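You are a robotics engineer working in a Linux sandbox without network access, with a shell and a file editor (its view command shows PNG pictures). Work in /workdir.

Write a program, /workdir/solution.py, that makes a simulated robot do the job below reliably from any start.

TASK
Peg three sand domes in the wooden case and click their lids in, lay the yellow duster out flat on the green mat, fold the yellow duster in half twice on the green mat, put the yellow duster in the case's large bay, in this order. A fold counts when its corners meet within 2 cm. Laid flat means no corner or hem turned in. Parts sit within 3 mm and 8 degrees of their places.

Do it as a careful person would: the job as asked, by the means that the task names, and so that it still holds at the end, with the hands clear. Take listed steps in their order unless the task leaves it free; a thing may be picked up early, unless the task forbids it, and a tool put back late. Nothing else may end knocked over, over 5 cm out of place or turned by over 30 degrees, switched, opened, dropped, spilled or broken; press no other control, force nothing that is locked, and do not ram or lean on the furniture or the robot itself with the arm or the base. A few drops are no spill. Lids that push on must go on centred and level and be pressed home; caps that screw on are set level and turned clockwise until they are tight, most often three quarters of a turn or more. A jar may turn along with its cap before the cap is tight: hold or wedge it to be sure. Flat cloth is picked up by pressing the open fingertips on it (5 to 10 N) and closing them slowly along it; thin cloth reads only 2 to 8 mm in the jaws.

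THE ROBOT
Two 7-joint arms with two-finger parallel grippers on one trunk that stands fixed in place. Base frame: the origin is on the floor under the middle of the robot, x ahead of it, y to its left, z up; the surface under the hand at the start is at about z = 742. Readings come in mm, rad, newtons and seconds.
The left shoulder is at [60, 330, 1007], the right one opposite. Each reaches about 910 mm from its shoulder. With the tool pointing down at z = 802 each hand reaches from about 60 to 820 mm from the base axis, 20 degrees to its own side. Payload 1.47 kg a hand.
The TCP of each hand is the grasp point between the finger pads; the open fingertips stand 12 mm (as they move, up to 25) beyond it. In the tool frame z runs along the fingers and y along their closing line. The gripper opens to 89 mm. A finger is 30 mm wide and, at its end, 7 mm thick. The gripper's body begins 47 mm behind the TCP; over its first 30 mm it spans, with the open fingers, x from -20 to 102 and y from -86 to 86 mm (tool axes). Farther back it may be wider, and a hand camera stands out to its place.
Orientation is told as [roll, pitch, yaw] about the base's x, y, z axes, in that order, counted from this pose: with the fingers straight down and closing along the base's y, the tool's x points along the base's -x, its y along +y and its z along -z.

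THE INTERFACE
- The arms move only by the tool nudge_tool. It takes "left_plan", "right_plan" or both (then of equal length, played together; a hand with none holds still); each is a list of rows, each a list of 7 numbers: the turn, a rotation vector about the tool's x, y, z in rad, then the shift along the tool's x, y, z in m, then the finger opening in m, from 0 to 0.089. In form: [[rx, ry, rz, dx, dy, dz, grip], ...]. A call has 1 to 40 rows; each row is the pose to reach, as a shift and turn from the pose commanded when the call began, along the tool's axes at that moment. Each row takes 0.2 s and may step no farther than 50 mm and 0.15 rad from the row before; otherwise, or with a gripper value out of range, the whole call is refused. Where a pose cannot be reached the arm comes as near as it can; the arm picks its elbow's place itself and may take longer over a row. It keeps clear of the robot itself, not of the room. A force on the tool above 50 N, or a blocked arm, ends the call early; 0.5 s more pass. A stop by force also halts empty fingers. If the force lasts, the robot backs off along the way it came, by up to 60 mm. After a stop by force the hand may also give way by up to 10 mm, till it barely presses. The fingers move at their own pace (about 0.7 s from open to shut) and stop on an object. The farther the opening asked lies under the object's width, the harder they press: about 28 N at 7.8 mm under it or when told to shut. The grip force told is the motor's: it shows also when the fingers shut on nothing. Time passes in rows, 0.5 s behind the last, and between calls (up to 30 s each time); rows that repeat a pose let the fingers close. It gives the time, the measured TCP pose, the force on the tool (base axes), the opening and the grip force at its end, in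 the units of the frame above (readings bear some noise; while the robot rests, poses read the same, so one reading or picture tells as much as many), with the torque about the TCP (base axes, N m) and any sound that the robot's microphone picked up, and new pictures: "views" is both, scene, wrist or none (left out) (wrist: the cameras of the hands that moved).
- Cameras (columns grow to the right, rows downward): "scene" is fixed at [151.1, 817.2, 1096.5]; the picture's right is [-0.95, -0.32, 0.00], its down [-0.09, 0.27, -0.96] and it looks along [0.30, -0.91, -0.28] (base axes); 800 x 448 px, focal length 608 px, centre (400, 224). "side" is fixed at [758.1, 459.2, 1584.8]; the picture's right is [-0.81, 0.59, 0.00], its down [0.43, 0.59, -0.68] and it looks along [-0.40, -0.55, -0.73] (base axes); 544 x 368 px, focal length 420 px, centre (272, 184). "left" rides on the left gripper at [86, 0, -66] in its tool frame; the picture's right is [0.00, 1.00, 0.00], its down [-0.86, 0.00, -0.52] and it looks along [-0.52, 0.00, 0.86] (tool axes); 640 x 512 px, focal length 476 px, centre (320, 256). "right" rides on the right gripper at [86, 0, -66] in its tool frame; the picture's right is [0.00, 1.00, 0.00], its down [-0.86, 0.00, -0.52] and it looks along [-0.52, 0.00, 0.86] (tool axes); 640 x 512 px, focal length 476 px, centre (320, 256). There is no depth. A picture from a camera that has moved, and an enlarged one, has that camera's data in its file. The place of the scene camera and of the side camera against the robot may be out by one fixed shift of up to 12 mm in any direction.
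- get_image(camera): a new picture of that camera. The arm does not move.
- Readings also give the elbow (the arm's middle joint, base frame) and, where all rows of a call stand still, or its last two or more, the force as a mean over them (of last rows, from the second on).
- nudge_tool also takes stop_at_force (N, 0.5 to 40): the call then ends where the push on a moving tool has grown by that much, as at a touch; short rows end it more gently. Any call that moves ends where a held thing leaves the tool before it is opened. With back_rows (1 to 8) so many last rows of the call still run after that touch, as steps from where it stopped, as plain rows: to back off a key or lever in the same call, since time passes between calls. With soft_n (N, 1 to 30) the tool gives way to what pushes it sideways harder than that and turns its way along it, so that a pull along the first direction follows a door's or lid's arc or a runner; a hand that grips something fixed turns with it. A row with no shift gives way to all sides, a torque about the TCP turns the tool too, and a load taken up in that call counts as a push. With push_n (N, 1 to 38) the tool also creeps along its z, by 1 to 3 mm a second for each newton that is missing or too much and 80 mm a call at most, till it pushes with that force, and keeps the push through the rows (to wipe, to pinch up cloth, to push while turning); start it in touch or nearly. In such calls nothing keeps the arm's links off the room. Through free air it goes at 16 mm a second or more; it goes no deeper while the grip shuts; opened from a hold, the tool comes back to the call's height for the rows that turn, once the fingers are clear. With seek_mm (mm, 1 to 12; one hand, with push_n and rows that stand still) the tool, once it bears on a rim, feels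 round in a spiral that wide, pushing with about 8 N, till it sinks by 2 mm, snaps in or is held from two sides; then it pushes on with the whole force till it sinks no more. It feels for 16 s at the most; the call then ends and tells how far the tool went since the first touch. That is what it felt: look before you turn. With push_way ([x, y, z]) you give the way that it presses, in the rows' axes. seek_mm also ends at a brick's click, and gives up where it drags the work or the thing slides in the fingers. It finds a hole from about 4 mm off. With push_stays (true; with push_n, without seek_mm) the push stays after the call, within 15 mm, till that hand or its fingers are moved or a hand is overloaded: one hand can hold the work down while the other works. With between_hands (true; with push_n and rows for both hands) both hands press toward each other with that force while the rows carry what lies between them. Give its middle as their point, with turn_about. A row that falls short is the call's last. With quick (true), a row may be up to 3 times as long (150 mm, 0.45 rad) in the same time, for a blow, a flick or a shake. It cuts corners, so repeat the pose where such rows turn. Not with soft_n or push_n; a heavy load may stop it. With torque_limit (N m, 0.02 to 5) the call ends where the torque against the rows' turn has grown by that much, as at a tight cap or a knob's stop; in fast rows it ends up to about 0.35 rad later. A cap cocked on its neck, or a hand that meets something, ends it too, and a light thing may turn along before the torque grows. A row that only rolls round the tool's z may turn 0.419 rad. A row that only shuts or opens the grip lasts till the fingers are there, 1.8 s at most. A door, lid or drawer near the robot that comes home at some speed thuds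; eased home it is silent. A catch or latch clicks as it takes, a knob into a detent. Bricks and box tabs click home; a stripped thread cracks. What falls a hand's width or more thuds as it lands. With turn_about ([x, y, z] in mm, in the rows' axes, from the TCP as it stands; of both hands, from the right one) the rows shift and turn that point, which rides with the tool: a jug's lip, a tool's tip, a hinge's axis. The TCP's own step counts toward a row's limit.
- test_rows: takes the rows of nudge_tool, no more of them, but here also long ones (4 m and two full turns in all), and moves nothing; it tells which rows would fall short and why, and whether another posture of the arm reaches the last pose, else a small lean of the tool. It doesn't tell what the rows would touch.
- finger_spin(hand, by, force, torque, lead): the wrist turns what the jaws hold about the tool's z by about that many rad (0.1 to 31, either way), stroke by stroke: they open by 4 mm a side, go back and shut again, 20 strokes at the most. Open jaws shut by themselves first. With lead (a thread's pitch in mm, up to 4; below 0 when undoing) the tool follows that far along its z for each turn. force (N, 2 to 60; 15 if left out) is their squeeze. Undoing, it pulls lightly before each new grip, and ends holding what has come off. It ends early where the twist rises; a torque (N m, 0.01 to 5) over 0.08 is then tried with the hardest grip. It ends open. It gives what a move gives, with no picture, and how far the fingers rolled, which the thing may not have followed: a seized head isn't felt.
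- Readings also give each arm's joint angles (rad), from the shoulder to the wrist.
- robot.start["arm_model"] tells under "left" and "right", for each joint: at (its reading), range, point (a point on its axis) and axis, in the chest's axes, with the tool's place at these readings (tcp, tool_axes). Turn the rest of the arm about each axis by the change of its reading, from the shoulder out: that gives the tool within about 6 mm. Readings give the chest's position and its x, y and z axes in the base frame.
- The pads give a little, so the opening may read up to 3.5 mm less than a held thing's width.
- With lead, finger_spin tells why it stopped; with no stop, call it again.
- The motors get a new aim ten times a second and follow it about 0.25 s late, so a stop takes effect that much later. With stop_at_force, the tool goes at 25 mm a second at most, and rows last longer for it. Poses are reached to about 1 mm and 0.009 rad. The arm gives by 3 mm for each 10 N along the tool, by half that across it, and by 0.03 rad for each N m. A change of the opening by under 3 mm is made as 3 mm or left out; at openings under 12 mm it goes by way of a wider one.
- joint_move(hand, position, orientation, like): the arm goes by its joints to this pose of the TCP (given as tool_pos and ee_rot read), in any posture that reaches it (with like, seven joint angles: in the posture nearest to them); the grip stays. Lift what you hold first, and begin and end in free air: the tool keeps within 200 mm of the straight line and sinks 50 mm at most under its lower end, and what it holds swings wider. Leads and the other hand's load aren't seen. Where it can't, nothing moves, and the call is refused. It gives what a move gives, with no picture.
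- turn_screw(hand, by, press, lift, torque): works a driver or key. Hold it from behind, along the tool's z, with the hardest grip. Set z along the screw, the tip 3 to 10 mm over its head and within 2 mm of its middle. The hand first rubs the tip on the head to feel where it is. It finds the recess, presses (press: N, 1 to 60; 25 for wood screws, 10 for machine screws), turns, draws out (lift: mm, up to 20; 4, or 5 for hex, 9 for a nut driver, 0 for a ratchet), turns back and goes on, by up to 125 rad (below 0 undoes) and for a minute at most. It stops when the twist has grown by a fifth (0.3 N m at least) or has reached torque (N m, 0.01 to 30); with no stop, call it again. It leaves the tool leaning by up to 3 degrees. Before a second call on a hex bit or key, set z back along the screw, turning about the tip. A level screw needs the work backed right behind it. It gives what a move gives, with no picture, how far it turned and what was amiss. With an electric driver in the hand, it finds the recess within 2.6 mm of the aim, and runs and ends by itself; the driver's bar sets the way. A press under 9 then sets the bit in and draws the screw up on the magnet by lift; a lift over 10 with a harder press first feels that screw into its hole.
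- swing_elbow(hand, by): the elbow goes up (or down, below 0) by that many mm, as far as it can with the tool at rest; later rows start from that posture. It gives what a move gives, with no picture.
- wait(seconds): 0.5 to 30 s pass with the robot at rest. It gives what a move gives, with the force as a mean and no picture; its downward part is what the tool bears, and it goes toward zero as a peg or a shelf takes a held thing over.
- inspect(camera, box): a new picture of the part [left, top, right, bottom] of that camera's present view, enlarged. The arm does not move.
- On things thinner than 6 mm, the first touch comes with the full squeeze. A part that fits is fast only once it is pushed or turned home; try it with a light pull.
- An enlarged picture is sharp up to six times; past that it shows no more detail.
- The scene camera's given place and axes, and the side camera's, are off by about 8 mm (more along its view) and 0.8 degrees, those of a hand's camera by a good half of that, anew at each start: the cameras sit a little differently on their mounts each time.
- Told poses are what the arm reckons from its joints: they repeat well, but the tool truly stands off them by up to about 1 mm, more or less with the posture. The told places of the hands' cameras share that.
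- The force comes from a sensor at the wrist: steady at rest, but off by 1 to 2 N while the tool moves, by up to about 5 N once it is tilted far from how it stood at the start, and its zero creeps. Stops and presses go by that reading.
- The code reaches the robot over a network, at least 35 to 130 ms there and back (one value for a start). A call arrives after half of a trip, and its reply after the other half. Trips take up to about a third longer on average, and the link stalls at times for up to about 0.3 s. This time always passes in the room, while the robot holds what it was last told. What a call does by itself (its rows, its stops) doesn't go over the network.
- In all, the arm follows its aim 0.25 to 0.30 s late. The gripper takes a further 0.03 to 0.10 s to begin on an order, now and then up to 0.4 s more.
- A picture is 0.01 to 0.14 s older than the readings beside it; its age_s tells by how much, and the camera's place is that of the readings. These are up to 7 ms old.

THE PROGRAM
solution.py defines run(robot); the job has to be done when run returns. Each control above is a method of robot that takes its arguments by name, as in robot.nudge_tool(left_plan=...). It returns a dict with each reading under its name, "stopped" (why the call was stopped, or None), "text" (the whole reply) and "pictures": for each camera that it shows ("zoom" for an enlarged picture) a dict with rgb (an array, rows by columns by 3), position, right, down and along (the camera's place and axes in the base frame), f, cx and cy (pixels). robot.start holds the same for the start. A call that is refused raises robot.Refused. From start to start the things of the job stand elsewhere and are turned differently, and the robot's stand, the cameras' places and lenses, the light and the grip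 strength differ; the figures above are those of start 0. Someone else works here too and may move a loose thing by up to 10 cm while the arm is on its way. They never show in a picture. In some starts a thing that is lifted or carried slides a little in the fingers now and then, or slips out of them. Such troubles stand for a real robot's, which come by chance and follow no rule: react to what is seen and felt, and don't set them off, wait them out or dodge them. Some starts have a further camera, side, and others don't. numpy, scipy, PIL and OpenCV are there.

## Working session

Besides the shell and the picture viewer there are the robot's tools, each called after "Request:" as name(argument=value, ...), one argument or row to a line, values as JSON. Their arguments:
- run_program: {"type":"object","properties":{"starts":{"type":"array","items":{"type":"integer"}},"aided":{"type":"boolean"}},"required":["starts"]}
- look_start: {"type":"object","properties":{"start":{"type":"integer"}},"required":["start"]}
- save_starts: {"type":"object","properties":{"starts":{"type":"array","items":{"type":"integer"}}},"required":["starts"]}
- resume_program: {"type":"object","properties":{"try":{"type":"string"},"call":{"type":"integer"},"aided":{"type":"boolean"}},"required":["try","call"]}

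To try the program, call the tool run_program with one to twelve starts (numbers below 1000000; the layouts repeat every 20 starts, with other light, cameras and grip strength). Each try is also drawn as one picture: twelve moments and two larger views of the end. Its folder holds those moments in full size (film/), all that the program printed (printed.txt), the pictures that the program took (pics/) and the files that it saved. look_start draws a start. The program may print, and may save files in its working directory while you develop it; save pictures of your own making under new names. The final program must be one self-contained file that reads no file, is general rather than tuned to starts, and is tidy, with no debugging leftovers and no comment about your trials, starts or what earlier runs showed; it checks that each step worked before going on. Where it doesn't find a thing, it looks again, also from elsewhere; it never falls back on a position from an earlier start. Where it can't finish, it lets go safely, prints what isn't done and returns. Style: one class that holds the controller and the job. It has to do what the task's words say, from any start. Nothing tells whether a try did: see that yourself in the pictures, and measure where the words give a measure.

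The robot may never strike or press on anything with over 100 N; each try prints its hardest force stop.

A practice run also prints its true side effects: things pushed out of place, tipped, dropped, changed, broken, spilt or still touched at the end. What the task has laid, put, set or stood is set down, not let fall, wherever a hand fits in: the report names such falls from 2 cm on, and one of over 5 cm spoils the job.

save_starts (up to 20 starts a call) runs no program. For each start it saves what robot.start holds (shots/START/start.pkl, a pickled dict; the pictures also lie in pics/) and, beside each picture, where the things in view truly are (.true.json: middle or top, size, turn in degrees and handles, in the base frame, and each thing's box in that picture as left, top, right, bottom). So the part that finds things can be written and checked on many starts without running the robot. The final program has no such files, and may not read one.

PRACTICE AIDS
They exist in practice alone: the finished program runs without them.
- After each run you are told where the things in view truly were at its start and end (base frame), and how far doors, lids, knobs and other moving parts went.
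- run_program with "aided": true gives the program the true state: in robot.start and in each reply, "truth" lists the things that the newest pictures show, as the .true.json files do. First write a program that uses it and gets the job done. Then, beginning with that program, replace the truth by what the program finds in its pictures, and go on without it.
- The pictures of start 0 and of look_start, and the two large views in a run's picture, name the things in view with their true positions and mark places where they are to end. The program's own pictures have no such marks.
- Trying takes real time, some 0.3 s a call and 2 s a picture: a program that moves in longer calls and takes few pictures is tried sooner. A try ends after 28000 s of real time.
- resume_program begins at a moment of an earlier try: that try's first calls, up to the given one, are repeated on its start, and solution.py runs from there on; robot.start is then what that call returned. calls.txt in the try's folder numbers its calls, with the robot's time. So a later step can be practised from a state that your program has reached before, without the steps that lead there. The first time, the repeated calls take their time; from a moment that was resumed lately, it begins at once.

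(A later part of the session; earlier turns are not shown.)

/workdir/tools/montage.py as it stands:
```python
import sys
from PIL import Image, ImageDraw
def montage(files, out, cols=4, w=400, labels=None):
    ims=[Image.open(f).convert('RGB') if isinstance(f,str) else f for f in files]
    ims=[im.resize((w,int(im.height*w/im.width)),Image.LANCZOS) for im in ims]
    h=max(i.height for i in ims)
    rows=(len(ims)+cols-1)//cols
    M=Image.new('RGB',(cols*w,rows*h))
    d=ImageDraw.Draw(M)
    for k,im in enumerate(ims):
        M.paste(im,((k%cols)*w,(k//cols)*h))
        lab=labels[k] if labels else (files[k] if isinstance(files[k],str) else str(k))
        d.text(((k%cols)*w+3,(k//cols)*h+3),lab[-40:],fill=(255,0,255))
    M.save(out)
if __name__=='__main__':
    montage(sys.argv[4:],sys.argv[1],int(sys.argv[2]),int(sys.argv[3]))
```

```bash
cd /workdir && ls runs/019_start19 | head -30 | tr '\n' ' '; echo; grep -E "held|slid|gripped| in \[|seat" runs/019_start19/log.txt | cut -c1-150 | head -40; echo; grep -E " in \[|sought|pressed|on handle|gripped" runs/019_start9/log.txt runs/019_start0/log.txt | cut -c1-190
```

```text
calls.txt film film.png log.txt p01_A_left.json p01_A_left.png p02_A_right.json p02_A_right.png p03_B_left.json p03_B_left.png p04_B_right.json p04_B_right.png p05_C_left.json p05_C_left.png p06_C_right.json p06_C_right.png p07_C_left.json p07_C_left.png p08_C_right.json p08_C_right.png p09_over_left.json p09_over_left.png p10_domewide_left.json p10_domewide_left.png p11_dometop_left.json p11_dometop_left.png p12_domeside_left.json p12_domeside_left.png p13_domeheld_left.json p13_domeheld_left.png 
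  46.6 gripped l [402.3, 327.5, 779.3] o[-2.07, 0.02, -0.33] F[-0.2, 0.3, 0.2] w41.2 ff21.4
  52.4 held [ 0.1  0.1 -0.1] dome [278.3 -19.1 828.6] tilt 0.4 az -0.74 match 0.52 score 53 
  52.4 slid dome [278.7 -19.1 829.1] tilt 1.7 az -0.01 match 0.52 score 52 
  61.5 in [ 0.7 -0.3 -6.5] l [278.8, -17.4, 780.6] o[-3.14, 0.01, -0.01] F[-0.5, 0.1, 0.6] w40.9 ff22.1
  73.5 seat [0.4 1.2 0.4] dome [277.6 -17.2 766.4] tilt 0.3 az -0.81 match 0.46 score 127 
  93.8 gripped l [318.6, 278.6, 782.3] o[-2.65, -0.0, 0.01] F[0.1, 0.3, 0.1] w40.9 ff21.8
  98.7 held [-0.1  0.  -0.5] dome [278.   50.3 829.6] tilt 1.1 az 0.52 match 0.50 score 48 
  98.7 slid dome [278.4  50.1 830.4] tilt 0.7 az -0.17 match 0.55 score 60 
 107.8 in [ 0.3 -0.6 -6.2] l [276.7, 49.8, 780.3] o[-3.13, 0.01, 0.0] F[-0.6, 0.7, 1.4] w40.9 ff21.8
 118.9 seat [-0.3 -0.1  0. ] dome [277.   50.3 766. ] tilt 0.4 az -1.98 match 0.51 score 143 
 138.6 gripped l [253.5, 276.6, 782.3] o[-3.44, -0.1, 0.03] F[-0.2, 0.4, 0.1] w40.9 ff21.7
 143.1 held [ 0.4  0.  -0.4] dome [277.5 119.  828.9] tilt 0.2 az 2.79 match 0.47 score 43 
 143.1 slid dome [278.4 118.9 829.8] tilt 1.0 az -0.22 match 0.51 score 52 
 152.1 in [ 0.4  0.  -7.3] l [279.3, 118.3, 780.1] o[-3.14, -0.11, 0.0] F[-0.1, 0.1, 0.3] w40.9 ff21.6
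 163.4 seat [ 0.2  0.5 -0.2] dome [277.3 119.3 765.8] tilt 0.5 az -1.50 match 0.54 score 151 
 184.2 gripped l [429.7, 185.5, 768.5] o[-1.28, 0.0, 0.0] F[0.0, 0.5, 0.1] w13.9 ff20.7
 218.9 gripped l [475.0, 226.7, 771.6] o[-3.34, 0.0, 0.0] F[0.1, 0.4, -0.2] w14.5 ff20.8
 221.4 STOPPED stopped in row 3 (left hand): the held thing left the tool; the commanded pose is now the measured one []
 221.4 TROUBLE stopped in row 3 (left hand): the held thing left the tool; the commanded pose is now the measured one
 241.6 gripped l [473.7, 229.0, 771.0] o[-3.34, 0.0, -0.0] F[0.2, 0.4, -0.1] w14.5 ff20.4
 246.6 STOPPED stopped in row 12 (left hand): the held thing left the tool; the commanded pose is now the measured one []
 246.6 TROUBLE stopped in row 12 (left hand): the held thing left the tool; the commanded pose is now the measured one

runs/019_start9/log.txt:  43.2 gripped l [251.6, 401.3, 780.0] o[-3.04, -0.03, -0.12] F[0.1, -0.1, -0.7] w40.4 ff20.7
runs/019_start9/log.txt:  56.2 in [ 0.4  0.4 -6.8] l [285.7, 82.1, 779.3] o[-3.13, -0.27, 0.01] F[-0.1, 0.3, 0.3] w40.4 ff21.1
runs/019_start9/log.txt:  85.4 gripped l [453.0, 333.6, 782.8] o[-2.06, -0.0, 0.0] F[0.2, 0.4, 0.0] w40.8 ff26.6
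runs/019_start9/log.txt: 111.1 gripped l [387.3, 422.3, 778.8] o[-1.86, 0.0, -0.28] F[-0.4, -0.7, -1.2] w41.2 ff21.8
runs/019_start9/log.txt: 125.0 in [ 0.1 -0.2 -7. ] l [278.9, 150.1, 780.5] o[-3.14, 0.01, -0.0] F[0.3, 0.2, 0.1] w41.2 ff22.1
runs/019_start9/log.txt: 155.6 gripped l [470.3, 312.5, 778.5] o[-3.14, -0.3, 0.0] F[-0.1, 0.4, -0.6] w40.4 ff24.6
runs/019_start9/log.txt: 168.7 in [-0.4 -0.3 -6.9] l [277.6, 217.9, 779.7] o[-3.13, 0.0, -0.0] F[-0.1, 0.5, 0.2] w40.4 ff24.4
runs/019_start9/log.txt: 200.1 gripped l [236.8, 309.1, 772.8] o[-3.24, -0.2, 0.01] F[-0.2, 0.6, -0.3] w14.4 ff24.7
runs/019_start9/log.txt: 212.4 in [ 0.4  0.4 -2.6] l [273.2, 82.6, 812.1] o[-3.14, -0.19, -0.01] F[0.4, 0.3, -0.2] w14.4 ff24.2
runs/019_start9/log.txt: 222.0 on handle 0.6 l [277.1, 82.1, 816.3] o[-3.99, -0.0, 0.0] F[-0.2, 0.6, 1.4] w0.0 ff21.7 heard: snap
runs/019_start9/log.txt: 224.3 pressed 0.4 l [277.9, 81.5, 816.1] o[-3.99, -0.0, 0.0] F[-4.1, 3.4, 13.8] w0.0 ff22.1
runs/019_start9/log.txt: 245.4 gripped l [382.4, 355.1, 777.3] o[-3.04, 0.0, 0.0] F[0.1, 0.4, -0.1] w5.6 ff0.0
runs/019_start9/log.txt: 265.4 gripped l [435.6, 361.8, 778.4] o[-3.04, 0.0, 0.0] F[0.3, 0.6, 0.1] w14.4 ff21.2
runs/019_start9/log.txt: 277.8 in [-0.5 -0.1 -2.5] l [277.7, 149.6, 809.6] o[-3.14, 0.01, -0.0] F[0.4, 0.7, 1.1] w14.4 ff22.0
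runs/019_start9/log.txt: 288.3 on handle 0.8 l [278.1, 150.4, 816.5] o[-3.83, 0.0, 0.0] F[0.1, 0.5, 0.7] w0.0 ff22.3
runs/019_start9/log.txt: 290.7 pressed -1.0 l [278.4, 149.2, 814.7] o[-3.83, 0.0, 0.0] F[-2.5, 4.3, 15.1] w0.0 ff22.1 heard: snap
runs/019_start9/log.txt: 314.0 gripped l [304.5, 360.1, 778.2] o[-3.04, -0.0, -0.0] F[0.1, 0.8, -0.4] w14.4 ff23.7
runs/019_start9/log.txt: 325.6 in [-0.8  0.2  0.5] l [276.2, 217.7, 812.5] o[-3.14, 0.02, -0.0] F[0.2, 0.3, -0.7] w14.4 ff23.9
runs/019_start9/log.txt: 337.1 in [ 0.4 -0.5 -2. ] l [275.1, 217.2, 810.0] o[-3.14, 0.11, 0.0] F[0.9, 0.6, 0.0] w14.4 ff23.7
runs/019_start9/log.txt: 347.9 on handle 0.7 l [278.9, 217.3, 816.4] o[-3.62, 0.0, -0.0] F[0.2, 0.7, 0.4] w0.0 ff21.8
runs/019_start9/log.txt: 350.3 pressed -0.8 l [279.4, 216.7, 814.9] o[-3.62, 0.0, -0.0] F[-3.5, 3.3, 14.7] w0.0 ff22.2 heard: snap
runs/019_start0/log.txt:  51.2 gripped l [372.0, 265.5, 782.3] o[-3.34, 0.0, 0.0] F[0.2, -0.1, 0.5] w40.4 ff24.1
runs/019_start0/log.txt:  63.8 in [-0.7 -0.3 -6.8] l [276.8, -17.8, 780.6] o[-3.14, -0.0, 0.0] F[-0.2, 0.2, 0.4] w40.4 ff24.7
runs/019_start0/log.txt:  94.7 gripped l [419.1, 247.9, 781.9] o[-3.34, -0.0, 0.0] F[0.1, 0.0, 0.1] w40.4 ff21.3
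runs/019_start0/log.txt: 108.0 in [-0.3  0.  -7.3] l [276.7, 50.5, 780.0] o[-3.14, -0.01, 0.0] F[0.0, 0.0, 0.6] w40.4 ff21.0
runs/019_start0/log.txt: 140.1 gripped l [303.2, 269.7, 781.8] o[-2.36, 0.0, 0.0] F[0.1, 0.1, 0.2] w40.8 ff19.4
runs/019_start0/log.txt: 153.4 in [-0.5 -0.1 -7.1] l [276.3, 118.2, 779.8] o[-3.14, -0.01, -0.0] F[0.5, -0.2, 0.6] w40.8 ff18.6
runs/019_start0/log.txt: 183.4 gripped l [253.4, 288.5, 770.5] o[-3.63, -0.09, 0.03] F[0.1, -0.3, 0.4] w14.4 ff24.2
runs/019_start0/log.txt: 196.1 in [-0.4  0.1 -3. ] l [285.4, -17.1, 809.4] o[-3.14, -0.09, -0.01] F[0.4, -0.5, -0.5] w14.4 ff24.1
runs/019_start0/log.txt: 206.1 on handle 0.7 l [277.7, -17.9, 816.4] o[-4.15, 0.0, 0.0] F[-0.4, -0.2, 0.8] w0.0 ff21.5
runs/019_start0/log.txt: 208.4 pressed -1.0 l [278.0, -18.7, 814.7] o[-4.15, 0.01, -0.0] F[-1.2, 3.1, 14.2] w0.0 ff22.0 heard: snap
runs/019_start0/log.txt: 228.4 gripped l [301.9, 212.6, 778.7] o[-3.63, 0.01, -0.01] F[0.1, -0.1, -0.1] w14.4 ff24.1
runs/019_start0/log.txt: 240.6 in [-0.5 -0.  -3.2] l [276.5, 50.7, 809.6] o[-3.14, 0.02, 0.0] F[0.6, -0.6, 0.5] w14.4 ff23.4
runs/019_start0/log.txt: 250.1 on handle 0.7 l [277.0, 49.9, 816.4] o[-4.05, -0.0, -0.0] F[0.0, -0.6, 0.3] w0.0 ff22.0
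runs/019_start0/log.txt: 252.5 pressed -1.3 l [277.9, 49.1, 814.4] o[-4.05, -0.0, -0.0] F[-4.4, 3.6, 16.3] w0.0 ff22.7 heard: snap
runs/019_start0/log.txt: 272.1 gripped l [446.9, 197.8, 778.3] o[-3.44, 0.0, -0.01] F[0.0, -0.3, -0.1] w14.4 ff24.5
runs/019_start0/log.txt: 284.4 in [-0.3 -0.3 -2.8] l [276.2, 118.3, 809.5] o[-3.14, 0.01, -0.01] F[0.8, -0.7, -0.2] w14.4 ff24.3
runs/019_start0/log.txt: 294.0 on handle 0.6 l [278.1, 117.8, 816.3] o[-3.92, -0.0, 0.0] F[0.0, -0.2, 0.4] w0.0 ff21.9
runs/019_start0/log.txt: 296.4 pressed -1.0 l [278.3, 117.3, 814.7] o[-3.92, 0.0, 0.0] F[-2.3, 4.1, 14.5] w0.0 ff21.6 heard: snap
```

```bash
cd /workdir && python3 tools/montage.py /tmp/m.png 4 480 runs/019_start16/p0[1357]_*.png runs/019_start11/p0[1357]_*.png; cat tools/cal.py | head -50; cat tools/grasps.py
```

```text
import sys,glob,json,time; sys.path[:0]=['/workdir','/workdir/tools']
from solution import *; from util import load
GRID=50.0
def mounted(pic, error):
    axes = np.stack([pic['right'], pic['down'], pic['along']], 1)
    turned = axes @ Rotation.from_rotvec(error[3:] / 1000).as_matrix()
    return dict(pic, position=pic['position'] + axes @ error[:3], right=turned[:, 0], down=turned[:, 1], along=turned[:, 2])
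def mat_mask(pic):
    red, blue, light = Job.tints(pic, 2.0)
    return ((abs(red) < 0.15) & (abs(blue) < 0.15) & (light > -0.8)).astype(np.uint8)
def grid_pixels(pic):
    grey = np.log(pic['rgb'].astype(np.float32).mean(2) + 3)
    mat = cv2.erode(mat_mask(pic), np.ones((11, 11), np.uint8)) > 0
    smooth = cv2.GaussianBlur(grey, (0, 0), 1.5)
    xx, yy, xy = (cv2.Sobel(smooth, -1, *d) for d in ((2, 0), (0, 2), (1, 1)))
    ridge = np.hypot((xx - yy) / 2, xy) - (xx + yy) / 2
    v, u = np.nonzero(mat & (ridge > np.percentile(ridge[mat], 96)))
    k = np.linspace(0, len(u) - 1, 1500).astype(int)
    return np.c_[u[k], v[k]] + OFF
OFF=0.5
def calibrate(views):
    pixels=[grid_pixels(p) for _,p in views]
    flat=lambda x:[on_plane(mounted(p,x[:6] if h=='left' else x[6:12]),uv,TABLE)[:,:2] for (h,p),uv in zip(views,pixels)]
    first=flat(np.zeros(12))[0]
    wave=lambda a:np.exp(2j*np.pi/GRID*first@np.stack([heading(a),perp(heading(a))],1)).mean(0)
    a=max(np.arange(-0.8,0.8,0.01),key=lambda a:abs(wave(a)).sum())
    mid=first.mean(0)
    x=np.r_[np.zeros(12),a*1000,0,0]
    def local(p,x): return (p-mid)@np.stack([heading(x[12]/1000),perp(heading(x[12]/1000))],1)-x[13:15]
    x[13:]=np.angle(np.exp(2j*np.pi/GRID*local(first,x)).mean(0))*GRID/2/np.pi
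    def off(x): return [wrap(local(p,x),GRID) for p in flat(x)]
    for gate in (14,8,4,2.5,2):
        o=np.concatenate(off(x)); k=abs(o).argmin(1); n=np.arange(len(o)); use=(abs(o[n,k])<gate)&(abs(o[n,1-k])>gate)
        res=lambda x:np.r_[np.concatenate(off(x))[n,k][use]/2,x[:12]/np.tile([3,3,3,5,5,5],2)]
        x=least_squares(res,x,loss='soft_l1',max_nfev=5).x
    return x,[ (round(float((abs(o).min(1)<1.5).mean()),2), round(float(np.median(abs(o).min(1))),2)) for o in off(x)]
if __name__=='__main__':
  np.set_printoptions(precision=1,suppress=True,linewidth=200)
  for d in sorted(glob.glob('/workdir/runs/017_*')):
    views=[(f[:-4].split('_')[-1],load(f)) for f in sorted(glob.glob(d+'/p*_[AB]_*.png'))]
    t=time.time(); x,q=calibrate(views); print(d[-7:],x,q,round(time.time()-t,1))
    allv=views+[('left',load(f)) for f in sorted(glob.glob(d+'/p*_left.png'))[2:]]
    y,q=calibrate(allv); print('   all ',y,np.array(q)[:,1])
    json.dump({'two':x.tolist(),'all':y.tolist()},open(d+'/cal.json','w'))
from mock import *
import os; os.chdir('/workdir/tmp')
D={k:(c,b) for k,p,c,b in pickle.load(open('coarse.pkl','rb')) if p['position'][2]>1200}
for s in (LID,DOME):
  for k,i,c,a in pickle.load(open(s.kind+'.pkl','rb')):
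    m=Mock(k); j=Job(m); m.job=j; j.say=j.keep=lambda *a:None; j.watch=lambda:None
    T=m.start['truth']; g=lambda n:[t for t in T if t['name']==n][0]
    j.case=np.r_[g('wooden case')['centre'][:2],0]; j.board=np.r_[g('dome board')['centre'][:2],D[k][1][2]]; j.wall=j.case[1]-690; j.mat=j.case[:2]-[191,660]
    j.loose={'dome':[np.array(t['centre']) for t in T if t['name'].endswith('dome') and s is DOME],'lid':[np.array(t['centre']) for t in T if t['name'].endswith('lid')]}
    j.pegged=[s is LID]*3; j.free=np.array([[*(j.board[:2]+[0,120]),742]]); j.log=lambda *a:print(*a,end=' | ')
    part=SimpleNamespace(solid=s,centre=c,axis=a,tilt=np.arccos(a[2])); t=time.time()
    print(s.kind,k,i,c.round(),round(np.degrees(part.tilt)),end=' '); G=j.plan_grasp(part); print(round(time.time()-t,1),end=' ')
    j.posture('left',*j.view_pose('left',c,230,j.easy_yaw('left',c))); j.posture('right',*j.rest_pose('right')[:2])
    try:
        if G is None: j.make_room(part); print('ROOM',end='')
        else:
            m.nudge0=m.nudge_tool
            def nt(**kw):
                r=m.nudge0(**kw); r['left_width']=max(r['left_width'],s.width); r['left_finger_force']=20; return r
            m.nudge_tool=nt
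            j.take(part,G)
            if part.tilt>0.5: j.set_down()
    except Trouble as e: print('TROUBLE',e,end='')
    print()
```

View /tmp/m.png

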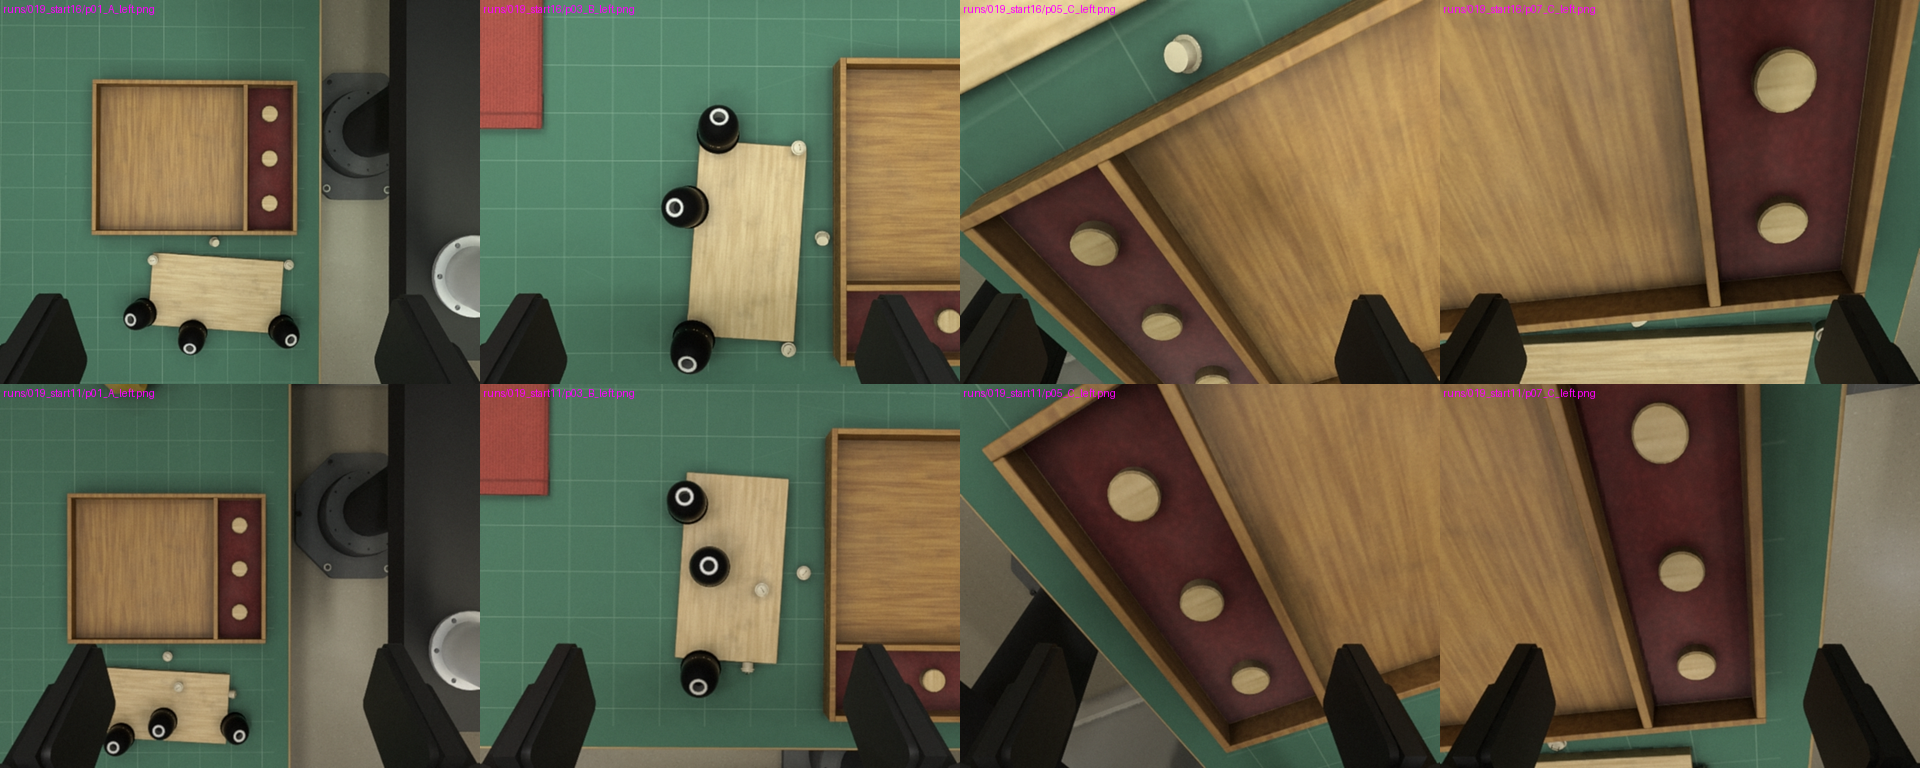

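```bash
cd /workdir && ls runs/019_start9 | grep -E "lid.*png" | tr '\n' ' '; python3 tools/montage.py /tmp/m.png 6 320 $(ls runs/019_start9/p*lidseat*.png); grep -n "snap" runs/019_start9/track.txt | cut -c1-60; python3 - <<'E'
import json
L=[json.loads(l) for l in open('/workdir/runs/019_start9/track.txt')]
for r in L:
    if 211<r['t']<226 or 283<r['t']<293: print(r['t'],r['left_tool_pos'],r['left_wrist_force'],r['left_width'],r['stopped'],[x for x in r['text'] if 'heard' in x])
E
tail -30 runs/019_start9/printed.txt | cut -c1-300
```

```text
p38_lidwide_left.png p39_lidtop_left.png p40_lidside_left.png p41_lidheld_left.png p43_lidseat_left.png p44_lidseat_left.png p46_lidwide_left.png p47_lidtop_left.png p48_lidside_left.png p50_lidwide_left.png p51_lidtop_left.png p52_lidside_left.png p53_lidheld_left.png p55_lidseat_left.png p56_lidseat_left.png p58_lidwide_left.png p59_lidtop_left.png p60_lidside_left.png p61_lidheld_left.png p63_lidheld_left.png p65_lidheld_left.png p67_lidseat_left.png p68_lidseat_left.png 112:{"stopped": "stopped in row 3 (left hand): the force on 
148:{"stopped": null, "text": ["left joints allow a turn abo
185:{"stopped": null, "text": ["left joints allow a turn abo
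211.4 [272.8, 82.8, 817.6] [-0.1, 0.5, -0.2] 14.4 None []
212.4 [273.2, 82.6, 812.1] [0.4, 0.3, -0.2] 14.4 None []
213.9 [272.4, 82.8, 811.5] [0.1, 0.8, -0.3] 23.6 None []
215.1 [272.7, 82.9, 833.2] [-0.1, 0.3, -0.6] 23.6 None []
215.9 [272.8, 82.0, 868.3] [0.0, 0.3, -0.9] 23.6 None []
217.6 [239.8, 82.0, 903.5] [0.2, 0.2, -0.5] 88.4 None []
219.4 [279.3, 83.0, 841.1] [-0.1, 0.3, -0.2] 0.0 None []
220.6 [278.1, 82.8, 824.2] [0.1, 0.5, -0.3] 0.0 None []
222.0 [277.1, 82.1, 816.3] [-0.2, 0.6, 1.4] 0.0 stopped in row 3 (left hand): the force on the tool changed by as much as was asked; the commanded pose now lies on the row's line, as far along as the tool got ['heard: snap']
224.3 [277.9, 81.5, 816.1] [-4.1, 3.4, 13.8] 0.0 None []
225.3 [277.0, 81.8, 840.9] [-0.1, 0.4, -0.2] 0.0 None []
283.3 [244.3, 128.4, 901.9] [1.1, 1.2, 0.1] 88.8 None []
285.9 [277.7, 150.3, 839.9] [0.6, 0.6, 0.0] 0.0 None []
287.1 [277.3, 150.2, 823.3] [0.4, 0.5, -0.2] 0.0 None []
288.3 [278.1, 150.4, 816.5] [0.1, 0.5, 0.7] 0.0 stopped in row 2 (left hand): the force on the tool changed by as much as was asked; the commanded pose now lies on the row's line, as far along as the tool got []
290.7 [278.4, 149.2, 814.7] [-2.5, 4.3, 15.1] 0.0 None ['heard: snap']
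291.6 [277.5, 150.2, 839.2] [0.4, 0.2, -0.2] 0.0 None []
real 569 [True, True, True] [True, True, True]
```

View /tmp/m.png

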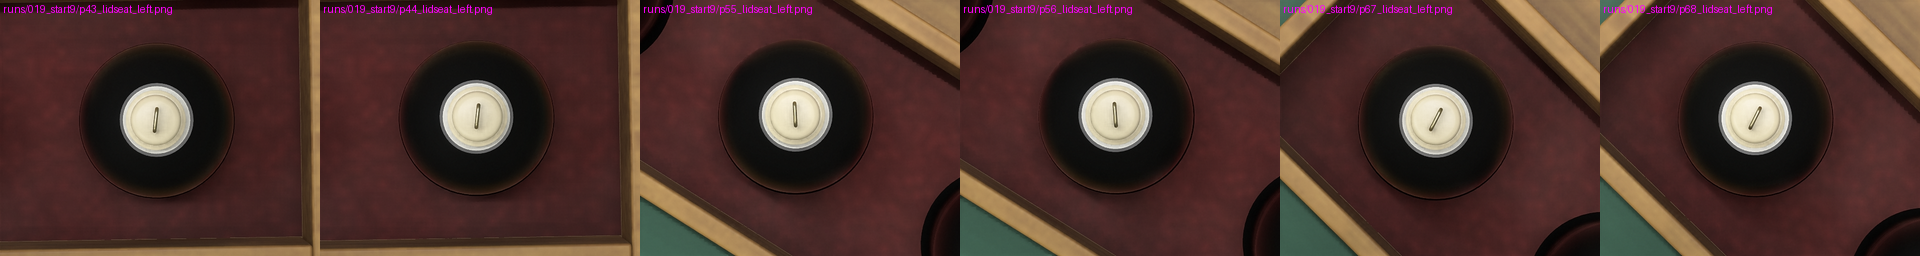

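```bash
cd /workdir && awk '$1>84 && $1<112' runs/019_start9/log.txt | cut -c1-220; python3 - <<'E'
import json
L=[json.loads(l) for l in open('/workdir/runs/019_start9/track.txt')]
print(L[112].keys()); print(L[111]['text'])
L=[json.loads(l) for l in open('/workdir/runs/019_start11/track.txt')]
for r in L:
    if 174<r['t']<183: print(r['t'],r['left_tool_pos'],r['left_wrist_force'],r['left_width'],r['stopped'],[x for x in r['text'] if 'heard' in x])
E
```

```text
  85.4 gripped l [453.0, 333.6, 782.8] o[-2.06, -0.0, 0.0] F[0.2, 0.4, 0.0] w40.8 ff26.6
  88.2 STOPPED stopped in row 1 (left hand): the held thing left the tool; the commanded pose is now the measured one []
  88.2 TROUBLE stopped in row 1 (left hand): the held thing left the tool; the commanded pose is now the measured one
  94.6 OVER case [390.18, 150.16, 0.0] board [355.13, 350.69, 0.01] {'dome': [[389, 405], [457, 305]], 'lid': [[242, 308], [382, 356], [305, 362], [391, 439]]}
 100.0 top dome [387.2 417.8 763.9] tilt 16.4 az 1.57 match 0.78 score 104 true [387.0, 418.0, 765.0] 16
 102.8 both dome [387.  417.8 765.1] tilt 16.2 az 1.58 match 0.75 score 198 true [387.0, 418.0, 765.0] 16
 102.8 grasp yaw -1.86 pitch 0.00 off 0.0 depth 9.0 gap 8.3 cost 0.2
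 111.1 gripped l [387.3, 422.3, 778.8] o[-1.86, 0.0, -0.28] F[-0.4, -0.7, -1.2] w41.2 ff21.8
dict_keys(['stopped', 'text', 't', 'left_tool_pos', 'left_ee_rot', 'left_wrist_force', 'left_mean force', 'left_wrist_torque', 'left_width', 'left_finger_force', 'left_joint angles', 'left_elbow', 'right_tool_pos', 'right_ee_rot', 'right_wrist_force', 'right_mean force', 'right_wrist_torque', 'right_width', 'right_finger_force', 'right_joint angles', 'right_elbow', "left joints allow a turn about the tool's z of", 'chest position', 'chest axes'])
["left joints allow a turn about the tool's z of: [2.967, -3.84]", 'heard: snap', "stopped in row 3 (left hand): the force on the tool changed by as much as was asked; the commanded pose now lies on the row's line, as far along as the tool got"]
175.4 [541.0, 342.0, 803.0] [0.2, -0.1, 0.6] 21.6 None []
177.3 [541.7, 342.0, 771.9] [-0.4, 0.1, 0.8] 21.6 None []
179.9 [542.1, 342.0, 773.5] [0.0, 0.9, 4.0] 12.9 None []
180.9 [542.0, 342.1, 784.4] [0.1, -0.2, 0.6] 12.9 None []
182.1 [541.8, 341.5, 839.8] [-0.4, -0.1, 0.5] 12.9 None []
```

```bash
cd /workdir && cat src/e_cloth.py
```

```text
    # ------------------------------------------------------------------ the duster: looking and pinching

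    def rest_pose(self, hand):
        side = 1 if hand == 'left' else -1
        place = np.array([480.0, self.case[1] + 290 if side > 0 else max(self.wall + 230, self.case[1] - 400), 1040.0])
        return place, np.array([self.easy_yaw(hand, place), 0, 0]), 89

    def find_duster(self, name='top'):
        """Looks down on the mat beside the case, and again from elsewhere until the whole duster shows."""
        over = np.array([self.near_x + 160, self.case[1] - 345])
        for attempt in range(5):
            pose = self.view_pose('right', at(over, TABLE), 560, -1.5 * np.pi)
            self.travel({'left': self.rest_pose('left'), 'right': (*pose, 89)}, 860)
            if abs(self.read('right', 'joint angles')[0]) > 1.2:
                self.posture('right', *pose)
            shape = self.duster_shape(self.picture('right', name))
            self.cloth_truth()  #dbg
            if shape is not None and shape.cut is None:
                return shape
            self.log('look again', None if shape is None else shape.cut)  #dbg
            aim = shape.cut if shape is not None else self.case[:2] + [100 * attempt - 100, -100]
            over = over + unit(aim - over) * 90
        raise Trouble('the duster is not to be seen whole')

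    @staticmethod
    def spot(xy, ridge, inward, opening=40, play=0.0, lean=0.0, least=1.2, anchored=False, spread=False, stand=False):
        """A place to pinch: the way its ridge will run (give or take play), the way into the cloth, and the least
        thickness to expect. Anchored, the inner finger stays put; with spread the ridge is smoothed out afterwards."""
        return SimpleNamespace(xy=xy, ridge=ridge, inward=inward, opening=opening, play=play, lean=lean, least=least,
                               anchored=anchored, spread=spread, stand=stand)

    def pinch_poses(self, hand, spot):
        """The ways in which a hand can stand on a spot with its fingers' faces along the spot's ridge."""
        found = []
        easy = self.easy_yaw(hand, spot.xy)
        tips = UP * tip_length(spot.opening)
        fingers = tips + [[x, s * (spot.opening / 2 + y), z] for x in (-16, 16) for s in (-1, 1) for y, z in ((8, 0), (20, -25))]
        for half_turn, off in itertools.product((0, 1, -1), (0, 0.25, -0.25, 0.5, -0.5, 0.8, -0.8, 1.2, -1.2, 1.57)):
            if abs(off) <= spot.play:
                yaw = easy + wrap(spot.ridge - easy, np.pi) + half_turn * np.pi + off
                pose = self.best_pose(hand, at(spot.xy, TABLE), yaw, spot.lean * heading(spot.ridge + off),
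                                      np.outer(np.arange(-12, 16) * -0.05, heading(yaw)))
                pose.cost = 2 * pose.cost + abs(off) + 0.15 * abs(yaw - easy)
                axes = axes_of(pose.attitude)
                pose.place = pose.place + axes @ (FINGERTIP - tips)
                outer = pose.place + fingers @ axes.T
                if pose.lack < 6 and (self.ground(outer[:, :2], 6) <= np.maximum(outer[:, 2], TABLE)).all():
                    found.append(pose)
        return sorted(found, key=lambda pose: pose.cost)[:5]

    def pinch(self, spots, poses, clear=45, force=8):
        """Presses the open fingertips on the cloth, shuts them slowly along it and lifts it a little."""
        hands = list(spots)
        self.travel({h: (*self.free_pose(h, poses[h].place + UP * clear, poses[h].attitude), spots[h].opening) for h in hands}, 850)
        for h, spot in spots.items():
            spot.outer = -np.sign(axes_of(poses[h].attitude)[:2, 1] @ spot.inward)
        for attempt in range(3):
            openings = {h: min(spots[h].opening + 8 * attempt, 88) for h in hands}
            places = {h: poses[h].place + at(spots[h].inward * 4 * attempt, 0) for h in hands}
            self.play({h: [(places[h] + UP * 25, poses[h].attitude, openings[h]), (places[h] + UP * 5, None, None)]
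                       for h in hands}, step=25)
            self.shift(hands, 0, push_n=force, hold=3)
            self.say('press', hands)  #dbg
            steps = int(max(openings.values()) // 9)
            self.play({h: [(self.place[h] + self.outward(h, spots[h]) * spots[h].anchored * (w - openings[h]) / 2, None, w)
                           for w in np.linspace(openings[h], 12, steps)[1:]] for h in hands}, hold=1, push_n=force)
            weak = hands
            for rise in (5, 0, 0):
                self.play({h: [(self.place[h] + UP * rise, None, 7), (None, None, None), (None, None, 0)] for h in weak})
                self.say('shut', weak)  #dbg
                weak = [h for h in weak if self.read(h, 'finger_force') < 14]
                if not weak:
                    break
            self.lift(hands, 25)
            self.say('lifted', hands)  #dbg
            hands = [h for h in hands if self.read(h, 'width') < spots[h].least]
            if not hands:
                return
            self.log('MISS', hands)  #dbg
            thin = {h: spots[h] for h in hands if self.holds(h)}
            if thin:
                self.shift(thin, -UP * 24, step=13)
                self.spread(thin)
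        raise Trouble('a pinch missed')

    def outward(self, hand, spot):
        return axes_of(self.attitude[hand])[:, 1] * spot.outer

    def lift(self, hands, by):
        """Raises the hands, also where something slips from them on the way."""
        try:
            self.shift(hands, UP * by, step=15)
        except Trouble as trouble:
            if 'left the tool' not in str(trouble):
                raise

    def holds(self, hand):
        return self.grip[hand] < 5 and self.read(hand, 'width') > 0.6

    def spread(self, spots):
        """Undoes pinches: the fingers press and open, the outer one alone where the spot is to be spread outward."""
        self.shift(spots, 0, push_n=4, hold=3)
        self.play({h: [(self.place[h] + self.outward(h, spot) * spot.spread * w / 2, None, w)
                       for w in np.linspace(14, min(spot.opening + 8, 89), 4)] for h, spot in spots.items()}, hold=1, push_n=4)

    def release(self, spots, onward):
        """Lets go of cloth that lies: ridges are spread out, or else tipped over in the way of the drag."""
        spread = {h: spot for h, spot in spots.items() if spot.spread}
        rest = {h: spot for h, spot in spots.items() if not spot.spread and not spot.stand}
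        stand = [h for h, spot in spots.items() if spot.stand]
        if spread:
            self.spread(spread)
        if stand:
            self.shift(stand, UP * 2, grip=16, hold=2)
        if rest:
            self.play({h: [(None, None, 20), (self.place[h] + UP * 6, None, None),
                           (self.place[h] + at(onward * spot.opening * 0.55, 9), None, None)] for h, spot in rest.items()}, step=14)
        self.lift(list(spots), 45)

    def let_go(self):
        """Lays whatever cloth the hands still hold on the middle of the mat, opens them and lifts them clear."""
        holding = [h for h in HANDS if self.holds(h)]
        if len(holding) == 1 and self.fingertip(holding[0])[2] > TABLE + 120:
            other = HANDS[holding[0] == 'left']
            self.travel({other: self.rest_pose(other)}, 860)
            above = at([self.near_x + 170, self.left_y - 130], self.fingertip(holding[0])[2])
            pose = self.best_pose(holding[0], above, self.attitude[holding[0]][0])
            self.play({holding[0]: [(pose.place, pose.attitude, None)]}, step=35)
        for h in holding:
            tip = self.fingertip(h)
            pose = self.best_pose(h, at(tip, self.ground(tip[:2], 25) + 25), self.attitude[h][0])
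            self.play({h: [(pose.place, pose.attitude, None)]}, step=35)
        for h in holding:
            self.shift([h], 0, grip=30, hold=1)
            self.lift([h], 45)

    # ------------------------------------------------------------------ the duster: laying

    def lay_by_one(self, spot):
        """Hangs the duster from one spot and drags it out on the mat, so that a corner trails on the left.
        Gives the place where the hand let go, or None if the spot is out of reach."""
        start, end = np.array([self.near_x + 50, self.left_y - 15]), np.array([self.near_x + 290, self.left_y - 360])
        best = None
        for pose in self.pinch_poses('right', spot):
            yaw = pose.attitude[0]
            turn = np.clip(self.easy_yaw('right', end) - yaw, -1, 1)
            way = [self.best_pose('right', tip, yaw + turn * s) for s, tip in
                   ((0.2, at(spot.xy, TABLE + 230)), (1, at(start, TABLE + 455)),
                    (1, at((start + end) / 2, TABLE + 230)), (1, at(end, TABLE + 8)))]
            cost = pose.cost + sum(p.cost for p in way) / 4
            if max(p.lack for p in way) < 15 and (best is None or cost < best[0]):
                best = cost, pose, way
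        if best is None:
            return None
        _, pose, way = best
        self.pinch({'right': spot}, {'right': pose}, clear=90)
        self.play({'right': [(p.place, p.attitude, None) for p in way[:2]]}, hold=2)
        self.play({'right': [(p.place, p.attitude, None) for p in way[2:]]}, step=38)
        self.say('laid', ['right'])  #dbg
        self.release({'right': spot}, unit(end - start))
        return end

    @staticmethod
    def lay(middle, angle, drag, length, longest=0.0, from_left=False, floor=TABLE, lean=0.0, clear=0.0):
        """Where a two-handed lay ends, the way it is dragged, and the length that hangs below the hands."""
        return SimpleNamespace(middle=np.asarray(middle, float), angle=angle, drag=np.asarray(drag, float), length=length,
                               longest=longest, from_left=from_left, floor=floor, lean=lean, clear=clear)

    @staticmethod
    def stations(spots, lay, span):
        """The stations from the pinch up to where the cloth hangs, and from there down to where it lies."""
        middle, angle = (spots['left'].xy + spots['right'].xy) / 2, bearing(spots['left'].xy - spots['right'].xy)
        turn = wrap(lay.angle - angle)
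        end = lay.middle - heading(lay.angle) * (span / 2 if lay.from_left else 0)
        hang = end - lay.drag * (lay.length + 30)
        top = lay.floor + lay.length + 22 + lay.clear
        up = [(middle + (hang - middle) * s ** 2, angle + turn * s, TABLE + 25 + (top - TABLE - 25) * min(1, 1.35 * s), turn * s)
              for s in (0.25, 0.5, 0.75, 1)]
        down = [(hang + (end - hang) * s, angle + turn, lay.floor + height, turn) for s, height in
                ((0, lay.length + 22), (0.33, lay.length * 0.7), (0.66, lay.length * 0.36), (0.93, 20), (1, 3))]
        return up, down

    def pair_way(self, yaws, stations, span, lean):
        """Both hands' poses at stations (middle, direction from right to left, height, turn from the pinch)."""
        way = {}
        for h, sign in zip(HANDS, (1, -1)):
            if h in yaws:
                way[h] = [self.best_pose(h, at(middle + sign * heading(angle) * span / 2, z), yaws[h] + turn,
                                         -sign * lean * heading(angle)) for middle, angle, z, turn in stations]
        return way

    def plan_pair(self, spots, lay=None):
        """Chooses how two hands stand on their spots so that both can follow the whole lay; None if they cannot."""
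        near = norm(spots['left'].xy - spots['right'].xy)
        choices = {}
        for h in HANDS:
            choices[h] = []
            for pose in self.pinch_poses(h, spots[h]):
                way = [pose]
                for part, span in enumerate((near, max(near, lay.longest - 15)) if lay else ()):
                    way += self.pair_way({h: pose.attitude[0]}, self.stations(spots, lay, span)[part], span, lay.lean)[h]
                if max(p.lack for p in way) < 15:
                    choices[h].append((pose.cost + np.mean([p.cost for p in way]), way))
        best = None
        for (left_cost, left), (right_cost, right) in itertools.product(*choices.values()):
            gap = min(self.arms_gap(a, b) for a, b in zip(left, right))
            cost = left_cost + right_cost + max(20 - gap, 0) / 20
            if gap > -10 and (best is None or cost < best.cost):
                best = SimpleNamespace(cost=cost, gap=gap, spots=spots, lay=lay, poses={'left': left[0], 'right': right[0]})
        return best

    def lay_by_two(self, plan, slack=1.0):
        """Pinches, hangs the duster taut between the hands and drags it down onto its place.
        Gives the places where the hands let go."""
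        spots, lay = plan.spots, plan.lay
        self.log('plan cost %.2f gap %.0f' % (plan.cost, plan.gap))  #dbg
        self.pinch(spots, plan.poses)
        yaws = {h: plan.poses[h].attitude[0] for h in HANDS}
        spots = {h: SimpleNamespace(xy=self.fingertip(h)[:2]) for h in HANDS}
        span = norm(spots['left'].xy - spots['right'].xy) - slack

        def follow(stations, **options):
            way = self.pair_way(yaws, stations, span, lay.lean)
            self.play({h: [(p.place, p.attitude, None) for p in way[h]] for h in HANDS}, **options)
            if not all(self.holds(h) for h in HANDS):
                raise Trouble('the duster slipped')

        up = self.stations(spots, lay, max(span, lay.longest - 40))[0]
        follow(up, step=40, hold=1)
        self.say('up', HANDS)  #dbg
        if lay.longest > span:
            slack, span = span, lay.longest
            follow(up[-1:], stop_at_force=2.5)
            self.say('taut from %.0f to %.0f' % (slack, norm(self.fingertip('left') - self.fingertip('right'))), HANDS)  #dbg
            span = max(slack, norm(self.fingertip('left') - self.fingertip('right')) - 8)
        down = self.stations(spots, lay, span)[1]
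        follow(down[:1], hold=2)
        if self.mode['film']: self.picture('scene', 'hang'); self.cloth_truth()  #dbg
        follow(down[1:], step=32)
        self.say('laid', HANDS)  #dbg
        ends = [self.fingertip(h)[:2] for h in HANDS]
        self.release(plan.spots, lay.drag)
        return ends

    def both_ways(self, a, b):
        """Two places as (left hand's, right hand's), the likelier order first."""
        middle = (a.point + b.point) / 2
        across = perp(sum(unit(middle - self.shoulder[h][:2]) for h in HANDS))
        return [(a, b), (b, a)][::1 if (a.point - b.point) @ across > 0 else -1]

    # ------------------------------------------------------------------ the duster: unfolding

    def tip_near(self, shape, index):
        """The outline's tip at this index, or a blunt one made there."""
        point = shape.line[index]
        near = [t for t in shape.tips if norm(t.point - point) < 22]
        if not near:
            near = [SimpleNamespace(index=index, point=point, real=0.0, blunt=10.0, inward=unit(shape.centre - point))]
            shape.tips += near
        return min(near, key=lambda t: norm(t.point - point))

    def plan_ends(self, shape, head):
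        """A lay by the corner that trailed behind one hand and by the duster's other end."""
        first = self.tip_near(shape, np.argmax(norm(shape.line - head)))
        last = self.tip_near(shape, np.argmax(norm(shape.line - first.point)))
        for left, right in self.both_ways(first, last):
            across = unit(left.point - right.point)
            spots = {h: self.spot(t.point + unit(t.inward + s * across) * 28, bearing(across), s * across, play=1.57)
                     for h, t, s in (('left', left, -1), ('right', right, 1))}
            plan = self.plan_pair(spots, self.lay([self.near_x + 25, self.left_y - 20], np.pi / 2, [-1, 0], 0.92 * self.side,
                                                  1.35 * self.side, from_left=True))
            if plan:
                plan.trust = [0.8 if t is first else 0.35 for t in (left, right)]
                return plan
        return None

    def plan_hem(self, shape, ends, trust):
        """A lay by two neighbouring corners. What trails farthest behind two hands is a true corner, and so is
        a tip where a hand held one; the outline's other tips may be where a fold meets a hem."""
        openness = np.clip((shape.area / self.side ** 2 - 0.5) / 0.3, 0.25, 1)
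        known = []
        if ends is not None:
            across = unit(ends[0] - ends[1])
            known = [(self.tip_near(shape, np.argmax(shape.line[:, 0])), 1.0)]
            for end, way, value in zip(ends, (across, -across), trust):
                known.append((self.tip_near(shape, np.argmax(shape.line @ way - 0.7 * norm(shape.line - end))), value))
        for tip in shape.tips:
            tip.trust = max([openness * tip.real] + [value + 0.2 * tip.real for t, value in known if t is tip])
        found = []
        for a, b in itertools.permutations(shape.tips, 2):
            between = np.roll(shape.line, -a.index, 0)[:(b.index - a.index) % len(shape.line)]
            chord = norm(b.point - a.point)
            if 0.6 * self.side < chord < 1.12 * self.side and 2 * len(between) < 1.4 * chord:
                bow = abs(cross(between - a.point, unit(b.point - a.point))).max()
                found.append((a.trust + b.trust - bow / 80 - max(abs(chord - 0.97 * self.side) - 20, 0) / 100, a, b))
        for score, a, b in sorted(found, key=lambda f: -f[0]):
            self.log('hem', np.round(a.point), np.round(b.point), round(score, 2))  #dbg
            inward = perp(unit(b.point - a.point))
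            for left, right in self.both_ways(a, b) if score > 0.7 else []:
                across = unit(left.point - right.point)
                spots = {'left': self.corner_spot(left, -across, inward), 'right': self.corner_spot(right, across, inward)}
                plan = self.plan_pair(spots, self.lay([self.near_x + 15, self.left_y - self.side / 2], np.pi / 2, [-1, 0],
                                                      self.side, self.side))
                if plan:
                    plan.trust = [min(0.8, 0.8 * t.trust) for t in (left, right)]
                    return plan
        return None

    def corner_spot(self, tip, along, inward):
        if tip.real > 0.5:
            return self.spot(tip.corner + along * 26 + inward * 12, bearing(inward), along, play=0.5, spread=True)
        into = unit(tip.inward + inward + 1.5 * along)
        return self.spot(tip.point + into * 29, bearing(inward), into, play=1.2, spread=True)

    def single_spots(self, shape):
        """Spots to hang the duster from: the outline's far tips, then any part of its rim."""
        for tip in sorted(shape.tips, key=lambda t: -norm(t.point - shape.centre) * self.random.uniform(0.6, 1)):
            yield self.spot(tip.point + tip.inward * 26, bearing(tip.inward), tip.inward, play=1.57)
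        for point in sorted(shape.line[::15], key=lambda p: norm(p - [450, self.left_y - 150])):
            inward = unit(shape.centre - point)
            yield self.spot(point + inward * 26, bearing(inward), inward, play=1.57)

    def pull_hem(self, square, way):
        """Presses two fingertips on the corners of the hem that faces this way, and draws them outward and apart."""
        k = int(np.argmax((square.corners + np.roll(square.corners, -1, 0)) @ way))
        corners = np.roll(square.corners, -k, 0)
        inward = perp(unit(corners[1] - corners[0]))
        ends = [SimpleNamespace(point=p, blunt=b) for p, b in zip(corners[:2], np.roll(square.blunt, -k))]
        left, right = self.both_ways(*ends)[0]
        across = unit(left.point - right.point)
        spots = {h: self.spot(end.point + unit(inward - s * across) * (17 + end.blunt), bearing(inward), inward, 0, play=0.8)
                 for h, end, s in (('left', left, 1), ('right', right, -1))}
        plan = self.plan_pair(spots)
        if plan is None:
            return False
        room = corners[:2, 0].min() - self.near_x + 5 if way[0] < 0 else self.near_x + 420 - corners[:2, 0].max()
        onward = -inward * np.clip(room, 0, 65)
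        apart = across * (max(square.sides[k - 2] - square.sides[k], 0) + left.blunt + right.blunt + 8) / 2
        self.travel({h: (*self.free_pose(h, p.place + UP * 45, p.attitude), 0) for h, p in plan.poses.items()}, 850)
        self.play({h: [(p.place + UP * 5, p.attitude, None)] for h, p in plan.poses.items()}, step=22)
        self.shift(HANDS, 0, push_n=4, hold=3)
        self.say('press', HANDS)  #dbg
        ways = {}
        for h, s in zip(HANDS, (1, -1)):
            start = plan.poses[h]
            end = self.best_pose(h, at(spots[h].xy + onward + s * apart, TABLE), start.attitude[0], start.attitude[1:],
                                 np.outer(np.arange(-15, 16) * 0.05, heading(start.attitude[0])))
            ways[h] = [(self.place[h] + end.place - start.place, end.attitude, None)]
        self.play(ways, step=12, hold=1, push_n=4)
        self.say('pulled', HANDS)  #dbg
        self.lift(HANDS, 45)
        return True

    @staticmethod
    def flaw(square):
        """By how many mm the outline falls short of that of a flat rectangle."""
        if square is None or square.sides.min() < 0.8 * square.sides.max() or square.sides.max() < 270:
            return np.inf
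        return max(square.wavy, square.blunt.max() - 2, abs(square.sides[:2] - square.sides[2:]).max(), square.skew / 5)

    def flatten(self):
        """Works the duster open by turns of hanging and dragging it, then smooths it; gives its outline."""
        head, ends, trust, tries, pulls = None, None, None, 0, 0
        for _ in range(self.mode['rounds']):
            try:
                shape = self.find_duster()
                square = self.square_of(shape)
                flaw = self.flaw(square) if shape.area > 0.8 * self.side ** 2 else np.inf
                self.log('ROUND after %.0f' % flaw, 'area', round(shape.area), square and ('sides', np.round(square.sides).tolist(), 'wavy', round(square.wavy), 'blunt', np.round(square.blunt).tolist(), 'skew', round(square.skew)))  #dbg
                if flaw < 7 + pulls:
                    return square
                if flaw < 45 and pulls < 4 and self.pull_hem(square, np.array([(-1) ** pulls, 0])):
                    self.log('DO pull')  #dbg
                    pulls, ends = pulls + 1, None
                    continue
                tries = 0 if shape.area > 0.7 * self.side ** 2 else tries
                if head is not None:
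                    plan, slack = self.plan_ends(shape, head), 25
                else:
                    plan, slack = self.plan_hem(shape, ends, trust) if tries < 3 else None, 4
                self.log('DO', 'one' if plan is None else 'hem' if head is None else 'ends')  #dbg
                head, ends, pulls = None, None, 0
                if plan:
                    tries += 1
                    ends, trust = self.lay_by_two(plan, slack), plan.trust
                else:
                    tries = 0
                    head = next((end for end in map(self.lay_by_one, self.single_spots(shape)) if end is not None), None)
            except Trouble as trouble:
                self.log('TROUBLE', trouble)  #dbg
                self.let_go()
        return None

    # ------------------------------------------------------------------ the duster: folding and stowing

    def middle_spots(self, square, k, lean=0.0, **options):
        """Spots at the ends of the line that halves sides k and k + 2."""
        c = np.roll(square.corners, -k, 0)
        ends = [SimpleNamespace(point=p) for p in ((c[0] + c[1]) / 2, (c[2] + c[3]) / 2)]
        left, right = self.both_ways(*ends)[0]
        across = unit(left.point - right.point)
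        return {h: self.spot(end.point - s * across * 17, bearing(across), -s * across, lean=-s * lean, **options)
                for h, end, s in (('left', left, 1), ('right', right, -1))}

    def first_fold(self, square):
        """Lays the halved duster aslant, so that its short middle line lies across both arms' reach."""
        plans = []
        for x, angle, k in itertools.product((0, 40), (2.3, 2.5, 2.8), (0, 1)):
            along, drag = heading(angle), -perp(heading(angle))
            width, length = square.sides[k::2].mean() / 2, square.sides[1 - k::2].mean()
            reach = (length * abs(along) + width * abs(drag)) / 2
            centre = np.array([max(self.mat_x + 20 + reach[0], self.near_x + 110) + x, self.left_y + 40 - reach[1]])
            strip = SimpleNamespace(corners=np.array([centre + (a * along * length + b * drag * width) / 2
                                                      for a, b in ((1, 1), (1, -1), (-1, -1), (-1, 1))]))
            after = self.plan_second_fold(strip)
            plan = self.plan_pair(self.middle_spots(square, k), self.lay(centre + drag * (width / 2 - 20), angle, drag, width))
            if plan and after:
                plans.append((plan.cost + after.cost, plan))
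        if not plans:
            raise Trouble('the first fold is out of reach')
        self.lay_by_two(min(plans, key=lambda p: p[0])[1])

    def plan_second_fold(self, strip):
        c = strip.corners
        spots = self.middle_spots(strip, int(norm(c[2] - c[1]) > norm(c[1] - c[0])), 0.15, least=3.0, stand=True)
        middle = np.array([self.near_x + 90, self.left_y - 75])
        return self.plan_pair(spots, self.lay(middle, np.pi / 2 - 0.25, -heading(-0.25), self.side / 2 - 10, floor=TABLE + 3, lean=0.15))

    def second_fold(self, strip):
        plan = self.plan_second_fold(strip)
        if plan is None:
            raise Trouble('the second fold is out of reach')
        return self.lay_by_two(plan), plan.lay.drag

    def stow(self, ends, drag):
        """Takes the ridges that the last fold left standing, and drags the duster down into the bay."""
        across = unit(ends[0] - ends[1])
        spots = {h: self.spot(end, bearing(across), -drag, self.mode['stow'], lean=-0.15 * s, least=3.0, anchored=True)
                 for h, end, s in zip(HANDS, ends, (1, -1))}
        plan = self.plan_pair(spots, self.lay(placed([BAY_OFFSET + 72, 0], self.case), self.case[2] + np.pi / 2, heading(self.case[2]),
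                                              self.side / 2 - 25, floor=CASE_FLOOR + 3, lean=0.12, clear=60))
        if plan is None:
            raise Trouble('the bay is out of reach')
        self.lay_by_two(plan)
```

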